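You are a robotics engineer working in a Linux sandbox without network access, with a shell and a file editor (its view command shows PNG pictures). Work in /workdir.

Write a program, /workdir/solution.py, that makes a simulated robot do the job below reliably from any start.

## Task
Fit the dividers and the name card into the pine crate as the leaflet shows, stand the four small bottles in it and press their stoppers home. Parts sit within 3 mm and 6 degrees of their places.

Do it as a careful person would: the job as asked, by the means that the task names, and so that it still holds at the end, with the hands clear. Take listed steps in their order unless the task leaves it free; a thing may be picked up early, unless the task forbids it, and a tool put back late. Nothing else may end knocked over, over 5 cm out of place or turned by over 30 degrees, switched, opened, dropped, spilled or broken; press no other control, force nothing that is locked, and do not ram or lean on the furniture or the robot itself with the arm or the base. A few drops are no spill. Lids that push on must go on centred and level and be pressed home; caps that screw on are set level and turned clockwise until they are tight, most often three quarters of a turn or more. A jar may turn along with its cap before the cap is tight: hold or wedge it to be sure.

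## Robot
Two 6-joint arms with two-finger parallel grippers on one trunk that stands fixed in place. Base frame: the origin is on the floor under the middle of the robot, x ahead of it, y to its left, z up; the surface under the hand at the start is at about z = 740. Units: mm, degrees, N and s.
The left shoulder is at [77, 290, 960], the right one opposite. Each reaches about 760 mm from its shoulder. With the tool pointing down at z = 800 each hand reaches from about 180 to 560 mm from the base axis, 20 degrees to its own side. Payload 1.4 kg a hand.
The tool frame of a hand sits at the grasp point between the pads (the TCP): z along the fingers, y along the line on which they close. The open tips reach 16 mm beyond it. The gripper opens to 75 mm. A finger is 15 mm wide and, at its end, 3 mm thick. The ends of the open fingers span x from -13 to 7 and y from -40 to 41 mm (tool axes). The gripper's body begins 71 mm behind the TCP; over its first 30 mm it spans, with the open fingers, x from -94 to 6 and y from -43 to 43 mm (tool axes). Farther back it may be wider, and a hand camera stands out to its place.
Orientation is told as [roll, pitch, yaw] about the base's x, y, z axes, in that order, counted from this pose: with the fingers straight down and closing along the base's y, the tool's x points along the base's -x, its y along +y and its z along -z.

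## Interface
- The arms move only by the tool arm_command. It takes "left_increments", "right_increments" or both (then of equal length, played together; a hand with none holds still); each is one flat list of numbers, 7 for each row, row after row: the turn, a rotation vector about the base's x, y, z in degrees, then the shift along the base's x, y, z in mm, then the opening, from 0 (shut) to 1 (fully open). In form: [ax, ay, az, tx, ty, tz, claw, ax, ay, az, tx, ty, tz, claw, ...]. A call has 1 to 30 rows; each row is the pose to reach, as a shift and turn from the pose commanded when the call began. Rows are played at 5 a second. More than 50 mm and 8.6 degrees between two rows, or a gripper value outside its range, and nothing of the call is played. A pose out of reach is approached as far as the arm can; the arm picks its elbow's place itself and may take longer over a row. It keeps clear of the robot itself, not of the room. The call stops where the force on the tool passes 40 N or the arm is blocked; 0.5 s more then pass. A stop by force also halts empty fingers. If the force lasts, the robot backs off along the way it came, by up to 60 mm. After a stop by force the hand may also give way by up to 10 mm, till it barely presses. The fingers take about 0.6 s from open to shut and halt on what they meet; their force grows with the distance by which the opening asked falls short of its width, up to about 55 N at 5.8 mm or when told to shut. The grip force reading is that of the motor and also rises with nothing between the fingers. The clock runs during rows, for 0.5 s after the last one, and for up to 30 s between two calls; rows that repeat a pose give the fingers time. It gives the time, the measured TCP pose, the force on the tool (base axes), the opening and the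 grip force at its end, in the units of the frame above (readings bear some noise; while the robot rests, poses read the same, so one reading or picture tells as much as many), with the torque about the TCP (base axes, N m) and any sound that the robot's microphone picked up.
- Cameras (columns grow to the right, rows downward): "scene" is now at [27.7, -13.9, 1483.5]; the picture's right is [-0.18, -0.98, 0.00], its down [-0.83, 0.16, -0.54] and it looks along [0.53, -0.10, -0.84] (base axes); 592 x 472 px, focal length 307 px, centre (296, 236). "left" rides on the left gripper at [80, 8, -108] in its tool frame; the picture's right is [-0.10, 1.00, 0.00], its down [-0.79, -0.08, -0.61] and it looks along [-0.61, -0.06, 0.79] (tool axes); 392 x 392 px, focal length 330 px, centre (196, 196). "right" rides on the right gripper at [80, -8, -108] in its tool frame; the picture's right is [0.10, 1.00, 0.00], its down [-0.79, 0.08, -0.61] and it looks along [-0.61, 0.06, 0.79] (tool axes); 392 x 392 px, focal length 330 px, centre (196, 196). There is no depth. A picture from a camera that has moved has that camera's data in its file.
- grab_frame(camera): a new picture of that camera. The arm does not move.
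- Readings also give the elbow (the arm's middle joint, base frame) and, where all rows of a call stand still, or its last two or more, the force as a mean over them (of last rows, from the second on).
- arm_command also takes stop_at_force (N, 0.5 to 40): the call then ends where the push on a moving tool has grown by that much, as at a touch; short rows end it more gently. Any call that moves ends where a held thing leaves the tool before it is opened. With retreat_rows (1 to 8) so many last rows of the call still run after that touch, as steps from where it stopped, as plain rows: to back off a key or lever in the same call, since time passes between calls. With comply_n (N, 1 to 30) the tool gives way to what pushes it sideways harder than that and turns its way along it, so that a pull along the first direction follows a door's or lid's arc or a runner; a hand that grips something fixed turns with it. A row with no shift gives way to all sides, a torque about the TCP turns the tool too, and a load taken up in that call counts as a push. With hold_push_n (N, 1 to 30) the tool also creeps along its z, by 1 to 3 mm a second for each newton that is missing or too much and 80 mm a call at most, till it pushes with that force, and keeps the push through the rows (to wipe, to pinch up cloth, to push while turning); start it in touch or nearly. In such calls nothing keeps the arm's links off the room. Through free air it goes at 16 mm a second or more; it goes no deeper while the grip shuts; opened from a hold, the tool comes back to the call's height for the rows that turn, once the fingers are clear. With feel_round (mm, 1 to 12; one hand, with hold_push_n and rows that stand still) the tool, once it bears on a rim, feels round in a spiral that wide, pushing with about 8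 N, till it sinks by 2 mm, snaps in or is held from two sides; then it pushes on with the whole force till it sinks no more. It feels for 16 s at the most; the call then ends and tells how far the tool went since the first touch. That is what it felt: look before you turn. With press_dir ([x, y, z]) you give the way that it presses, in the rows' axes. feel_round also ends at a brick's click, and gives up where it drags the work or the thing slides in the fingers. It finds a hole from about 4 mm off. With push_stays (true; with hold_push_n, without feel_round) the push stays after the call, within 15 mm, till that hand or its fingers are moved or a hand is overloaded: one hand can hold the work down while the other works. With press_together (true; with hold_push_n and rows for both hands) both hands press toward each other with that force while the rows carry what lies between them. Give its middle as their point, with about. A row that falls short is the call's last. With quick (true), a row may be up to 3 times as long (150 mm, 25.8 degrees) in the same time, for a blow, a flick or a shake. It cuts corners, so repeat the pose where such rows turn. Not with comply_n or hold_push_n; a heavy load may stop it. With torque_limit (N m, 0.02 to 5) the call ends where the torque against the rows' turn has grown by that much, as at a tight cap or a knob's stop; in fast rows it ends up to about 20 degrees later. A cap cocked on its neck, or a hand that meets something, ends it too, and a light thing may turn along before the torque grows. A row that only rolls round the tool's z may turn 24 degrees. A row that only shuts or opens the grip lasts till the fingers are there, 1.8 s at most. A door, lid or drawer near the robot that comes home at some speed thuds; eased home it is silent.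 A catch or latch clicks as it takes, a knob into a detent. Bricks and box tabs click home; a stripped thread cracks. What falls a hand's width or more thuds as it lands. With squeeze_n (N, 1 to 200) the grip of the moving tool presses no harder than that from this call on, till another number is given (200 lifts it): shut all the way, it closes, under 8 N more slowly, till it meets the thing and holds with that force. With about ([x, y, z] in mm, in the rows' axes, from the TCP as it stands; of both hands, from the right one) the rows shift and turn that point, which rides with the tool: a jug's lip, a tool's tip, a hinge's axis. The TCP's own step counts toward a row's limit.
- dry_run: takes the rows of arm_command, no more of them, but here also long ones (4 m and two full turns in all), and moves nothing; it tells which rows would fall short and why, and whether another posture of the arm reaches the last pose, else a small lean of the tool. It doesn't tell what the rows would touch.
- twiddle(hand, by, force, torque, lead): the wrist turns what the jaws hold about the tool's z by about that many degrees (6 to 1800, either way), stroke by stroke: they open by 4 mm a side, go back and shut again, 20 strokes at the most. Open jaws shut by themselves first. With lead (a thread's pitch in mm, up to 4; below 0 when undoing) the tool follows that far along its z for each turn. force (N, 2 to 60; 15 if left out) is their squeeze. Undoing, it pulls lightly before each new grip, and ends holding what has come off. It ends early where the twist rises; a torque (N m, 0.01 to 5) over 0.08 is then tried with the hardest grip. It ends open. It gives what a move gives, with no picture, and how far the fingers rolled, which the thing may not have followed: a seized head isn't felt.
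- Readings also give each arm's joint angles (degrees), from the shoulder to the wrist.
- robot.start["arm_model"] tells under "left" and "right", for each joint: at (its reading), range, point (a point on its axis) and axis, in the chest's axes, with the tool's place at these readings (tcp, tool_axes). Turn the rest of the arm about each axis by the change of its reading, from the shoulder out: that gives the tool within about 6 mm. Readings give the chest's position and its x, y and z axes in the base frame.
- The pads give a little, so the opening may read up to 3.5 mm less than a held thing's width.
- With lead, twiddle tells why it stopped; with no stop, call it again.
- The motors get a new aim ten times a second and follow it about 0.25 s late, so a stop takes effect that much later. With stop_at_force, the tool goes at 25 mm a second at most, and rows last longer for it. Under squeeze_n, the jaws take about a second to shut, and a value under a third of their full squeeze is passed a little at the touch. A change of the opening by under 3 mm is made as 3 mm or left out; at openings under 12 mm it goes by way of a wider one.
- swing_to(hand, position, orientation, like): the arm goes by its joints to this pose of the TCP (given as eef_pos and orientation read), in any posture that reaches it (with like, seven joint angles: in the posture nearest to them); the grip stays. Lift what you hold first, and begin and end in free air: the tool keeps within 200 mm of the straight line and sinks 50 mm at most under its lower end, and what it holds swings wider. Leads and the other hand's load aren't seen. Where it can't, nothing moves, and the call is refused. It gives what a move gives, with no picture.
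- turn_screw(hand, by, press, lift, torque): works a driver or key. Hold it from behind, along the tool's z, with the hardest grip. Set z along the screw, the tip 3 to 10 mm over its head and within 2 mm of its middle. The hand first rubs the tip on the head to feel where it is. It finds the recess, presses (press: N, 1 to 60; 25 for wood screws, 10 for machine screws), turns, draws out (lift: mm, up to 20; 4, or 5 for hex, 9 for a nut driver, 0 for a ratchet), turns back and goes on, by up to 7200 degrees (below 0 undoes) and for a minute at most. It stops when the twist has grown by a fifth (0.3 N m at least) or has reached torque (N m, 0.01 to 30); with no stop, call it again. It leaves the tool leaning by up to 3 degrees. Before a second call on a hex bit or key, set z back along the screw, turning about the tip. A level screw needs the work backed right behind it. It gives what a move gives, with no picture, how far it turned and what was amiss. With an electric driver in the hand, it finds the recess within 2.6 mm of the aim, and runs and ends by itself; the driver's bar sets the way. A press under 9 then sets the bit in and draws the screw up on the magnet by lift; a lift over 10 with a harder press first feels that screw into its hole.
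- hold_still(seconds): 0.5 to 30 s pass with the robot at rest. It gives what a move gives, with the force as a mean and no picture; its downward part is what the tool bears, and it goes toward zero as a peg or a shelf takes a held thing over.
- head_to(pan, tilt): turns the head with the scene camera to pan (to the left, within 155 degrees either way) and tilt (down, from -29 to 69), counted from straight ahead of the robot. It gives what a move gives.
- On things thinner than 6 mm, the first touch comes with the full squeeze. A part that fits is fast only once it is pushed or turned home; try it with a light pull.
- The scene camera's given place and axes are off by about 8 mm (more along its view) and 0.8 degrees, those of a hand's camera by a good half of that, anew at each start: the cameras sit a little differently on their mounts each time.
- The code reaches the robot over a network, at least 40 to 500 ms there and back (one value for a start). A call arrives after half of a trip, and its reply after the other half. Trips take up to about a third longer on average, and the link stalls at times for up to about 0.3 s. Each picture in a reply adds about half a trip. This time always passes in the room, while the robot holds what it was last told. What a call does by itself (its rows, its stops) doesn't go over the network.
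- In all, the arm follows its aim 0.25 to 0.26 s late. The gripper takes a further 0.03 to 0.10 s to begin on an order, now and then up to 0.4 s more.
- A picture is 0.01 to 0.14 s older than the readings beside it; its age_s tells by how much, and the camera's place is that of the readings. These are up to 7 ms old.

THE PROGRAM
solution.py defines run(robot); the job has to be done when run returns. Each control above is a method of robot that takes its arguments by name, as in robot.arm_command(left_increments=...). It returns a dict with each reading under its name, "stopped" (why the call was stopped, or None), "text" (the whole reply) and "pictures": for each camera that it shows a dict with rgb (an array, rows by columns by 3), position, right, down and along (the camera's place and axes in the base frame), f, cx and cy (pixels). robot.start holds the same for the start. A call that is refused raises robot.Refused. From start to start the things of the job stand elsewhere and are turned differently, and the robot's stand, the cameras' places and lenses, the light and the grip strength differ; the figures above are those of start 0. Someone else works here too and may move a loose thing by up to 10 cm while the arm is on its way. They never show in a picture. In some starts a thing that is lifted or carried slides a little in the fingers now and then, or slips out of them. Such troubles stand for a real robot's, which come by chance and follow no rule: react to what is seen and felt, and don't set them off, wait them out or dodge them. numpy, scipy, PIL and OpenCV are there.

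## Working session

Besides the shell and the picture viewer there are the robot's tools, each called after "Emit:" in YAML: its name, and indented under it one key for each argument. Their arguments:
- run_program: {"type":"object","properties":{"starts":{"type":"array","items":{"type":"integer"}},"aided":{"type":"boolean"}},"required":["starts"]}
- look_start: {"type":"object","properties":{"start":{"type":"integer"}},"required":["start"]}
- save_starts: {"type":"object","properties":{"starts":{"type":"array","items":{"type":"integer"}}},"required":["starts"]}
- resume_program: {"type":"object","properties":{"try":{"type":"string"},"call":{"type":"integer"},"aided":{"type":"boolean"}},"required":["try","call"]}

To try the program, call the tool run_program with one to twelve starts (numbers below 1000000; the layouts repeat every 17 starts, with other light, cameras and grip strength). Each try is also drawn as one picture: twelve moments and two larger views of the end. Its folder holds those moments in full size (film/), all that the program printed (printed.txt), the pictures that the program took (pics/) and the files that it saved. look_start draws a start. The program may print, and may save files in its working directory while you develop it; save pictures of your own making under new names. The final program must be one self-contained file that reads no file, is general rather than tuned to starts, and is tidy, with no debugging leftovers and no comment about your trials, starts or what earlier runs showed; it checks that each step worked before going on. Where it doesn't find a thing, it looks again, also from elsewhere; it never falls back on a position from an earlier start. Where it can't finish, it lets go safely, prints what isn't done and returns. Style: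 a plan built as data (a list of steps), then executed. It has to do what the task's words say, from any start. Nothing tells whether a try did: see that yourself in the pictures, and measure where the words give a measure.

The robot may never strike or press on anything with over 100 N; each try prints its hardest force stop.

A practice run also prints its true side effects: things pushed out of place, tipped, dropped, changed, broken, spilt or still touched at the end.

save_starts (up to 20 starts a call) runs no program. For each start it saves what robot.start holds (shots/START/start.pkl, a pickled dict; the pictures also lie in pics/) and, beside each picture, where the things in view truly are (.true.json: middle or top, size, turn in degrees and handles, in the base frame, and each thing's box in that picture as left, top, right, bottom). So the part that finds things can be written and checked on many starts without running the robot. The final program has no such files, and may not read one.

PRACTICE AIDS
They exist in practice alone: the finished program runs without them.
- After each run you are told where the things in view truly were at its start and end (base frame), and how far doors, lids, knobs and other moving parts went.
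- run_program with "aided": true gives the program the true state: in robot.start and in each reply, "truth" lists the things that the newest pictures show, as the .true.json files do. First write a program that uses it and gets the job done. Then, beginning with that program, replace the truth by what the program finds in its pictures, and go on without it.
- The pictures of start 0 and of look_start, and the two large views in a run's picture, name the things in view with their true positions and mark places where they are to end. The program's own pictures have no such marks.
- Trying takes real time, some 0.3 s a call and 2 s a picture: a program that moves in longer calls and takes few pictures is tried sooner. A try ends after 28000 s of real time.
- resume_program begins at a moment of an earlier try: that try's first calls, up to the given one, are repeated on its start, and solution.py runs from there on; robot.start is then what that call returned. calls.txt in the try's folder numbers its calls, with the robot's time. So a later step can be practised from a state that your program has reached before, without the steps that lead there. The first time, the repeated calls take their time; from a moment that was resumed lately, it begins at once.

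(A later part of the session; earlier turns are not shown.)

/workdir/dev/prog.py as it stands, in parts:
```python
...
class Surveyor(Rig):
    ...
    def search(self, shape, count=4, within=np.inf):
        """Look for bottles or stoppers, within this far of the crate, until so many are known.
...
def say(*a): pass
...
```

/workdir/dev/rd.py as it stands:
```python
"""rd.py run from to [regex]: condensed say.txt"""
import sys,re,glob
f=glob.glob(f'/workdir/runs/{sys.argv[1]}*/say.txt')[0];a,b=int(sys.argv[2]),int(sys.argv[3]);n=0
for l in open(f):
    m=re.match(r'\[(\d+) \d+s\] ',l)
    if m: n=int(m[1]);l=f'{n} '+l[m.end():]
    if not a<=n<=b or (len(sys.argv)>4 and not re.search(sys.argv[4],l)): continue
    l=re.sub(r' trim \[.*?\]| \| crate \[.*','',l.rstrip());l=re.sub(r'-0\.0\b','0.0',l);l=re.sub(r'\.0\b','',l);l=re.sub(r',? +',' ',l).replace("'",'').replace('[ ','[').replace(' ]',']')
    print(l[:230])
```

View /workdir/v/a.png

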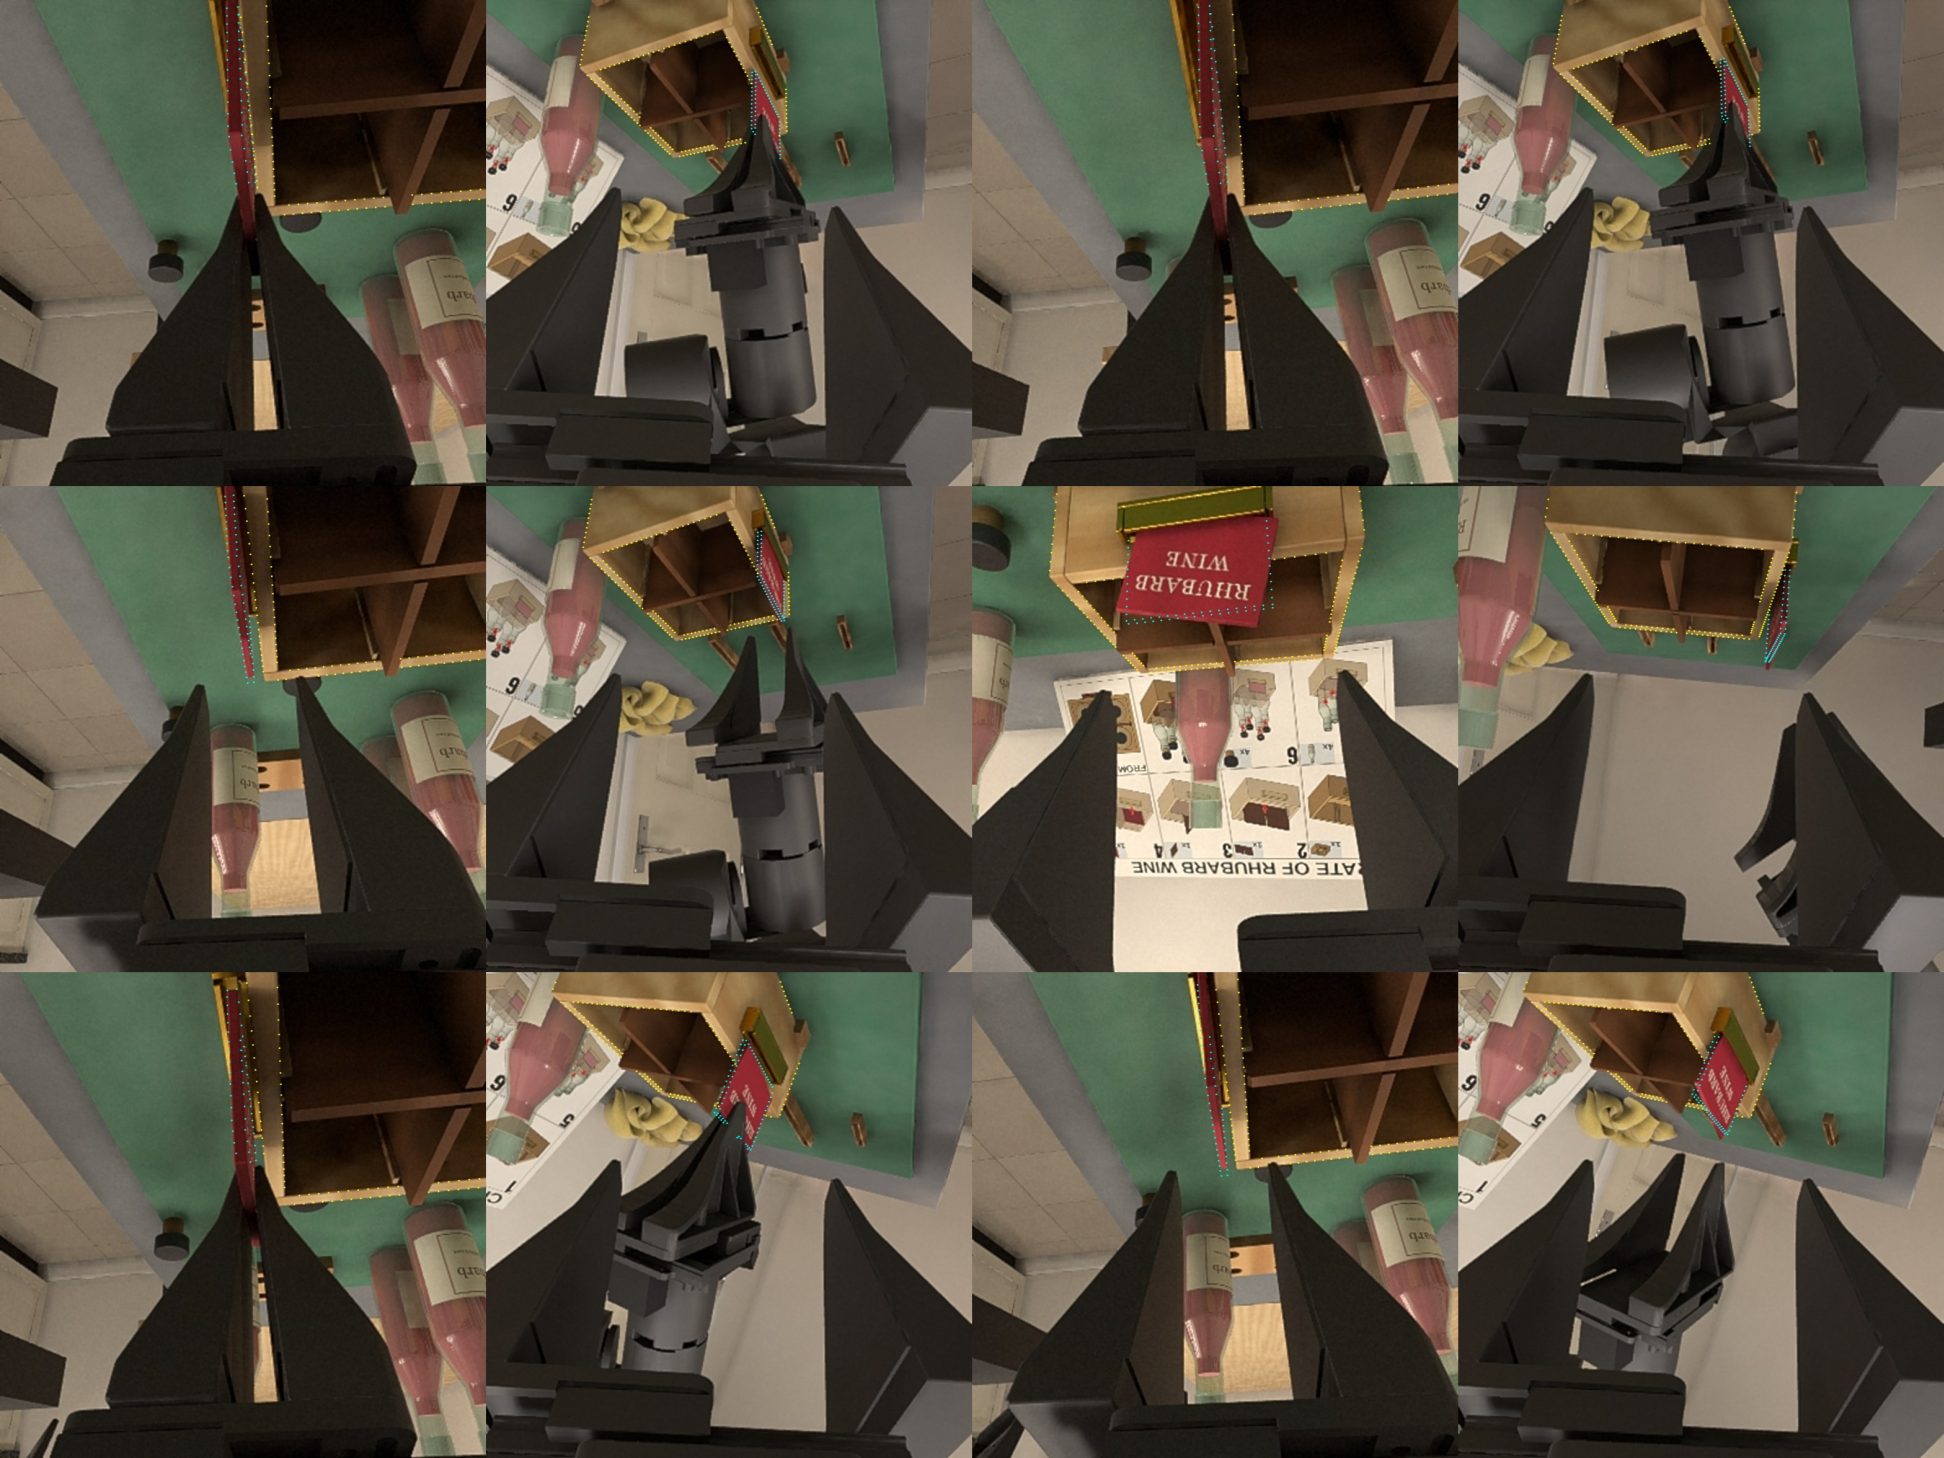

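```bash
cd /workdir && python3 - <<'EOF'
import re,glob,numpy as np,collections
S=collections.defaultdict(list);A=collections.defaultdict(list);L=collections.defaultdict(list)
for d in sorted(glob.glob('runs/01[123]_*')+glob.glob('runs/020_*')):
    step=None;rel=False
    for l in open(d+'/say.txt'):
        if '=====' in l: step=l.split('===== ')[1].strip();k=step.split()[-1] if 'fit' in step else step.split()[0];k=step[8:] if step.startswith('fit') else k
        if ' plan ' in l: rel=False
        if 'release' in l: rel=True
        m=re.search(r"gauge \['(long divider|short divider|name card)', 'crate'\] (calm)?.* sup \[([\d.]+)",l)
        if m: S[m[1],'seated' if rel else 'held'].append((float(m[3]),d[5:],l.split()[0]))
        m=re.search(r'aim .* lag \[(.*?)\]',l)
        if m: A[k].append((float(m[1].split()[2]),d[5:],l.split()[0]))
        m=re.search(r'land lag \[(.*?)\]',l)
        if m: L[k].append((float(m[1].split()[2]),d[5:],l.split()[0]))
for k,v in S.items(): print(k,len(v),np.percentile([x[0] for x in v if '120' not in x[1]],[0,5,25,50,90]).round(2))
for n,D in (('aim',A),('land',L)):
  for k,v in D.items(): print(n,k,len(v),np.percentile([x[0] for x in v if '120' not in x[1]],[0,5,50,95,99,100]).round(1),[x for x in sorted(v)[::-1] if '120' not in x[1]][:3])
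EOF
python3 dev/rd.py 020_start120 460 880 'adjust|=====|plan bottle|land|hover' | cut -c1-120 | head -50
```

```text
('long divider', 'held') 138 [0.43 0.72 0.84 0.89 0.93]
('long divider', 'seated') 46 [0.73 0.79 0.84 0.89 0.94]
('short divider', 'held') 176 [0.28 0.33 0.76 0.82 0.92]
('short divider', 'seated') 56 [0.74 0.78 0.84 0.87 0.92]
('name card', 'held') 148 [0.6  0.72 0.77 0.81 0.88]
('name card', 'seated') 60 [0.42 0.69 0.72 0.78 0.88]
aim long divider 90 [-5.2 -1.9 -0.2  1.7  2.2  2.4] [(2.4, '011_start69', '[48'), (2.16, '013_start102', '[47'), (1.77, '013_start108', '[50')]
aim short divider 95 [-2.3 -1.5 -0.4  1.6  2.   3.4] [(3.39, '012_start99', '[106'), (1.91, '012_start94', '[78'), (1.88, '013_start107', '[78')]
aim name card 95 [-3.6 -1.5 -0.1  0.9  1.4  1.6] [(1.62, '020_start119', '[130'), (1.32, '011_start76', '[129'), (1.2, '013_start104', '[118')]
aim stand 567 [-5.  -1.5 -0.   1.4  2.3  5.8] [(5.75, '020_start121', '[319'), (5.28, '013_start104', '[468'), (2.88, '011_start68', '[265')]
aim put 247 [-3.7 -1.7 -0.2  1.7  2.5  4.9] [(4.92, '020_start116', '[441'), (3.16, '020_start114', '[510'), (2.55, '020_start119', '[455')]
land long divider 46 [0.  0.5 1.1 3.1 4.9 6.1] [(6.12, '013_start108', '[58'), (3.4, '011_start70', '[54'), (3.24, '013_start102', '[53')]
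land short divider 49 [0.2 0.5 1.1 3.  5.1 5.6] [(5.59, '012_start86', '[100'), (4.55, '013_start103', '[118'), (3.39, '012_start99', '[120')]
land name card 51 [0.2 0.2 0.7 2.2 3.1 3.8] [(3.77, '012_start90', '[124'), (2.28, '020_start115', '[150'), (2.25, '020_start118', '[116')]
land stand 411 [-0.   0.7  1.8  3.1  4.2 18. ] [(18.0, '013_start105', '[478'), (6.08, '013_start110', '[347'), (4.36, '013_start105', '[975')]
land put 161 [-2.7 -2.   0.   2.1  2.8  2.9] [(2.87, '011_start68', '[667'), (2.86, '020_start121', '[549'), (2.8, '020_start116', '[446')]
468 land lag [1.29 0.49 2.33]
477 ===== stand the back right bottle in the crate
477 plan bottle [422. -213. 844.] 0 right tilt 50 [-2. 0. 180.] lean 0 score 38 direct
516 land lag [1.49 0.18 0.12]
525 ===== stand the front left bottle in the crate
525 plan bottle [607. -189. 844.] 0 right tilt 50 [-2. 0. 180.] lean 0 score 37 direct
562 land lag [1.82 0.63 1.44]
571 adjust [-1.77 0.14 -0.04] left tilt 25
586 hover [0.29 0.15 -0.8]
587 land lag [1.66 0.25 2.07]
596 adjust [0.63 -2.81 -0.05] left tilt 25
610 hover [-0.51 -0.05 -2.29]
611 land lag [1.46 0.14 2.48]
620 adjust [-2.34 2.53 -0.02] left tilt 25
634 hover [0.9 -0.52 -0.58]
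635 land lag [1.44 -0.11 1.73]
644 adjust [1.84 -0.26 -0.] left tilt 25
659 hover [0.52 0.08 0.4]
660 land lag [1.02 -1.49 2.27]
669 ===== stand the front right bottle in the crate
669 plan bottle [589. -268. 844.] 0 right tilt 40 [-2. 0. 180.] lean 0 score 38 direct
698 land lag [0.54 0.21 0.64]
707 ===== put in the stopper of the back left bottle
734 land lag [0.36 0.39 0.21]
739 ===== press home the stopper of the back left bottle
750 ===== put in the stopper of the back right bottle
776 land lag [0.31 -1.23 0.05]
781 ===== press home the stopper of the back right bottle
792 ===== put in the stopper of the front left bottle
818 land lag [-0.16 -0.45 -1.02]
823 ===== press home the stopper of the front left bottle
833 ===== put in the stopper of the front right bottle
854 land lag [0.31 -0.02 -0.89]
859 ===== press home the stopper of the front right bottle
867 ===== look over the bottles
873 ===== clear the hands
```

```bash
cd /workdir && cat dev/off.py dev/state.py dev/t36.py | cut -c1-220; ls runs/020_start120/ ; cat runs/020_start120/printed.txt | cut -c1-200
```

```text
# offline access to logged runs
import sys,pickle,glob,time
sys.path.insert(0,'/workdir/dev')
from prog import *
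import prog
np.set_printoptions(precision=2,suppress=True,linewidth=200)
def log_of(name):
    if isinstance(name,int): name=f'00[78]_start{name}'
    f=open(glob.glob(f'/workdir/runs/{name}/log.pkl')[0],'rb');log=[pickle.load(f)]
    if isinstance(log[0],list): return log[0]
    while True:
        try: log.append(pickle.load(f))
        except Exception: return log
class Still:
    """a robot that only hands out logged pictures"""
    Refused=RuntimeError
    def __init__(s,log): s.start=log[0][2];s.cur=None
    def grab_frame(s,camera): return s.cur
def replay(name):
    """gives rig, and list of (index, camera, view)"""
    log=log_of(name);rob=Still(log);rig=Rig(rob);views=[];truth={}
    for i,(n,k,o) in enumerate(log):
        if 'left_eef_pos' in o: [a.read(o) for a in rig.arms]
        for t in o.get('truth') or []:
            if 'centre' in t: truth[t['name'],tuple(t['centre'])]=t
        if n=='grab_frame':
            rob.cur=o;c=k['camera']
            v=rig.overview() if c=='scene' else rig.view(rig.arms[c=='right'])
            v.index=i;v.cam=c;v.raw=o['pictures'][c];views.append(v)
    return rig,views,list(truth.values())
def truth_things(truth):
    for t in truth:
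        if t['name']=='long divider': B=np.array(t['centre'][:2])+[20,-230]
    board=shift(*B,749);things=[Thing('crate',CRATE,board.copy())]
    for n,s,xy in RACKS: things.append(Thing(n,s,board@shift(*xy)))
    for t in truth:
        c=t.get('centre')
        if 'wine bottle' in t['name']: things.append(Thing('bottle',BOTTLE,shift(*c)@spin('x',90*(t['tilt']>45))@shift(z=-95),3))
        if 'stopper' in t['name']: things.append(Thing('stopper',STOPPER,shift(*c)@spin('x',t['tilt'])@shift(z=-15.5),3))
    return board,things
def image(v,sc=2):
    return cv2.resize(np.clip(v.rgb-12,0,255).astype(np.uint8),None,fx=sc,fy=sc,interpolation=cv2.INTER_CUBIC)
def mark(im,v,shape,pose,camera=None,col=(0,255,255),screens=None):
    camera=v.pose if camera is None else camera;sc=im.shape[0]/v.rgb.shape[0]
    T=inverse(camera)@pose;o=shape.outline(place_of(inverse(T)))
    P=o.points
    S=Solids((screens or [])+[Solid(pose@s.pose,s.half,s.round) for s in shape.opaque])
    keep=~S.hide(place_of(camera),apply(pose,P+.3*unit(o.outward)))
    for u in v.pixels(apply(T,P[keep]))*sc:
        if abs(u).max()<1e4: cv2.circle(im,(int(u[0]*8-4),int(u[1]*8-4)),5,col,-1,cv2.LINE_AA,3)
    return im
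def around(im,v,point,half,camera=None):
    camera=v.pose if camera is None else camera;sc=im.shape[0]/v.rgb.shape[0]
    u=v.pixels(apply(inverse(camera),[point]))[0]*sc
    return cv2.getRectSubPix(im,(2*half,2*half),(float(round(u[0]))+.5,float(round(u[1]))+.5))
def show(ims,cols,name='s'):
    h=max(i.shape[0] for i in ims);w=max(i.shape[1] for i in ims)
    W=np.zeros((h*((len(ims)+cols-1)//cols),w*cols,3),np.uint8)
    for k,i in enumerate(ims): W[(k//cols)*h:(k//cols)*h+i.shape[0],(k%cols)*w:(k%cols)*w+i.shape[1]]=i
    cv2.imwrite(f'/workdir/v/{name}.png',W[...,::-1])
def label(im,text):
    im=np.ascontiguousarray(im);cv2.putText(im,str(text),(3,14),0,.5,(255,255,0),1,cv2.LINE_AA);return im
SH={'crate':CRATE,'long divider':LONG_DIVIDER,'short divider':SHORT_DIVIDER,'name card':CARD,'bottle':BOTTLE,'stopper':STOPPER}
def cal(s):
    rig,V,board,T=pickle.load(open(f'/tmp/cal{s}.pkl','rb'))
    for v in V: w=View(v.raw,v.pose);v.rgb,v.tints,v.picture=w.rgb,w.tints,v.raw
    rig.room.things=things=[Thing(n,SH[n],p) for n,p in T]
    return rig,V,board,things
def jac(base,q):
    F=joint_frames(base,q);J=np.zeros((6,6))
    for k,(_,n) in enumerate(LINKS):
        a=F[k][:3,'xyz'.index(n)];J[:3,k]=a;J[3:,k]=np.cross(a,place_of(F[6])-place_of(F[k]))/1000
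    return J
def commands(log):
    """(index, side, commanded angles, read angles, joint torques from the wrench, reply)"""
    A={h:Arm(h,log[0][2]) for h in ('left','right')};out=[]
    for i,(n,k,o) in enumerate(log):
        if n!='arm_command': continue
        for h,a in A.items():
            if h+'_increments' in k:
                r=np.reshape(k[h+'_increments'],(-1,7));a.aim=moved(a.aim,r[-1,:6]);a.read(o)
                if o['stopped']: a.aim=a.reading;continue
                tau=jac(a.base,a.angles).T@np.r_[o[h+'_wrist_torque'],o[h+'_wrist_force']]
                out.append((i,h,joint_angles(a.base,a.aim),a.angles,tau,o))
    return out
# ---- pickling of the job's state
import pickle as _pickle, os as _os
_SHAPES=dict(CRATE=CRATE,BOTTLE=BOTTLE,STOPPER=STOPPER,LONG_DIVIDER=LONG_DIVIDER,SHORT_DIVIDER=SHORT_DIVIDER,CARD=CARD)
_CLASSES={k:v for k,v in list(globals().items()) if isinstance(v,type) and v.__module__==Thing.__module__}
def _flat(o,pics,memo):
    if isinstance(o,Shape): return ('@shape',[k for k,v in _SHAPES.items() if v is o][0])
    if isinstance(o,dict) and 'rgb' in o: return ('@pic',pics(o))
    if isinstance(o,tuple) and hasattr(o,'_fields'): return ('@nt',type(o).__name__,[_flat(v,pics,memo) for v in o])
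    if type(o).__name__ in _CLASSES:
        if id(o) not in memo:
            memo[id(o)]=None
            memo[id(o)]=(type(o).__name__,{k:_flat(v,pics,memo) for k,v in vars(o).items() if k not in ('robot','rgb','tints','free','grain')})
        return ('@obj',id(o))
    if isinstance(o,dict): return ('@dict',[(_flat(k,pics,memo),_flat(v,pics,memo)) for k,v in o.items()])
    if isinstance(o,list): return [_flat(v,pics,memo) for v in o]
    if isinstance(o,tuple): return ('@tuple',[_flat(v,pics,memo) for v in o])
    return o
def save_state(path,o,pics):
    memo={};f=_flat(o,pics,memo);_pickle.dump((f,memo),open(path,'wb'))
def load_state(path,pics):
    f,memo=_pickle.load(open(path,'rb'));objs={i:object.__new__(_CLASSES[c]) for i,(c,_) in memo.items()}
    def un(o):
        if isinstance(o,list): return [un(v) for v in o]
        if not isinstance(o,tuple): return o
        if o[0]=='@shape': return _SHAPES[o[1]]
        if o[0]=='@pic': return pics(o[1])
        if o[0]=='@nt': return _CLASSES[o[1]](*un(o[2]))
        if o[0]=='@obj': return objs[o[1]]
        if o[0]=='@dict': return {un(k):un(v) for k,v in o[1]}
        return tuple(un(o[1]))
    for i,(c,d) in memo.items(): vars(objs[i]).update({k:un(v) for k,v in d.items()})
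    for o in objs.values():
        if isinstance(o,View) and o.picture:
            w=View(o.picture,o.pose);o.rgb,o.tints,o.free=w.rgb,w.tints,w.free
            if o.arm: o.mask_fingers()
    return un(f)
import re,glob,sys,numpy as np
C={'back left':(1,1),'back right':(1,-1),'front left':(-1,1),'front right':(-1,-1)}
vec=lambda s:np.array(s.replace(',',' ').split(),float)
for d in sorted(glob.glob(f'/workdir/runs/{sys.argv[1]}*')):
    cell=None;st=0
    for l in open(d+'/say.txt'):
        n=re.match(r'\[(\d+)',l)
        if not n: continue
        m=re.search(r'===== stand the (.*) bottle',l)
        if m: cell=np.array(C[m[1]])*(30.1,34.6);name=m[1];st=0;na=0
        elif '=====' in l: cell=None
        if cell is None: continue
        m=re.search(r'plan bottle .* (left|right) tilt (\d+)',l)
        if m: how=m[1][0]+m[2]
        m=re.search(r'truth bottle \[(.*?)\] tilt (\d+) .* err \[(.*?)\]',l)
        if m:
            t=vec(m[1]);e=vec(m[3]);tilt=m[2]
            if st==1 and np.linalg.norm(t[:2]-cell)<15:
                print(d[-2:],n[1],name[:7],how,na,'true',before.round(0),'t'+bt,'err',be,'aim',aim,'land',land.round(0),'rel',rel.round(0),'->',(t[:2]-cell).round(0),'err',e[:2],'BAD'*bool(np.linalg.norm(t[:2]-cell)>2.6)
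        m=re.search(r'aim \[\[(.*?)\]\]',l)
        if m: aim=vec(m[1]);before=t-(*cell,103);be=e;bt=tilt;na+=1
        m=re.search(r'land lag \[(.*?)\]',l)
        if m: land=vec(m[1])
        m=re.search(r'release lag \[(.*?)\]',l)
        if m and na: rel=vec(m[1]);st=1
calls.txt
dbg
film
film.png
log.pkl
pics
printed.txt
say.txt
solution.py
st
Trouble in 'fit the short divider': the right arm was stopped: stopped in row 8 (right hand): the held thing left the tool; the commanded pose is now the measured one
The crate is complete.
calls 876 sim 2226.5 real 2338 cpu 131
```

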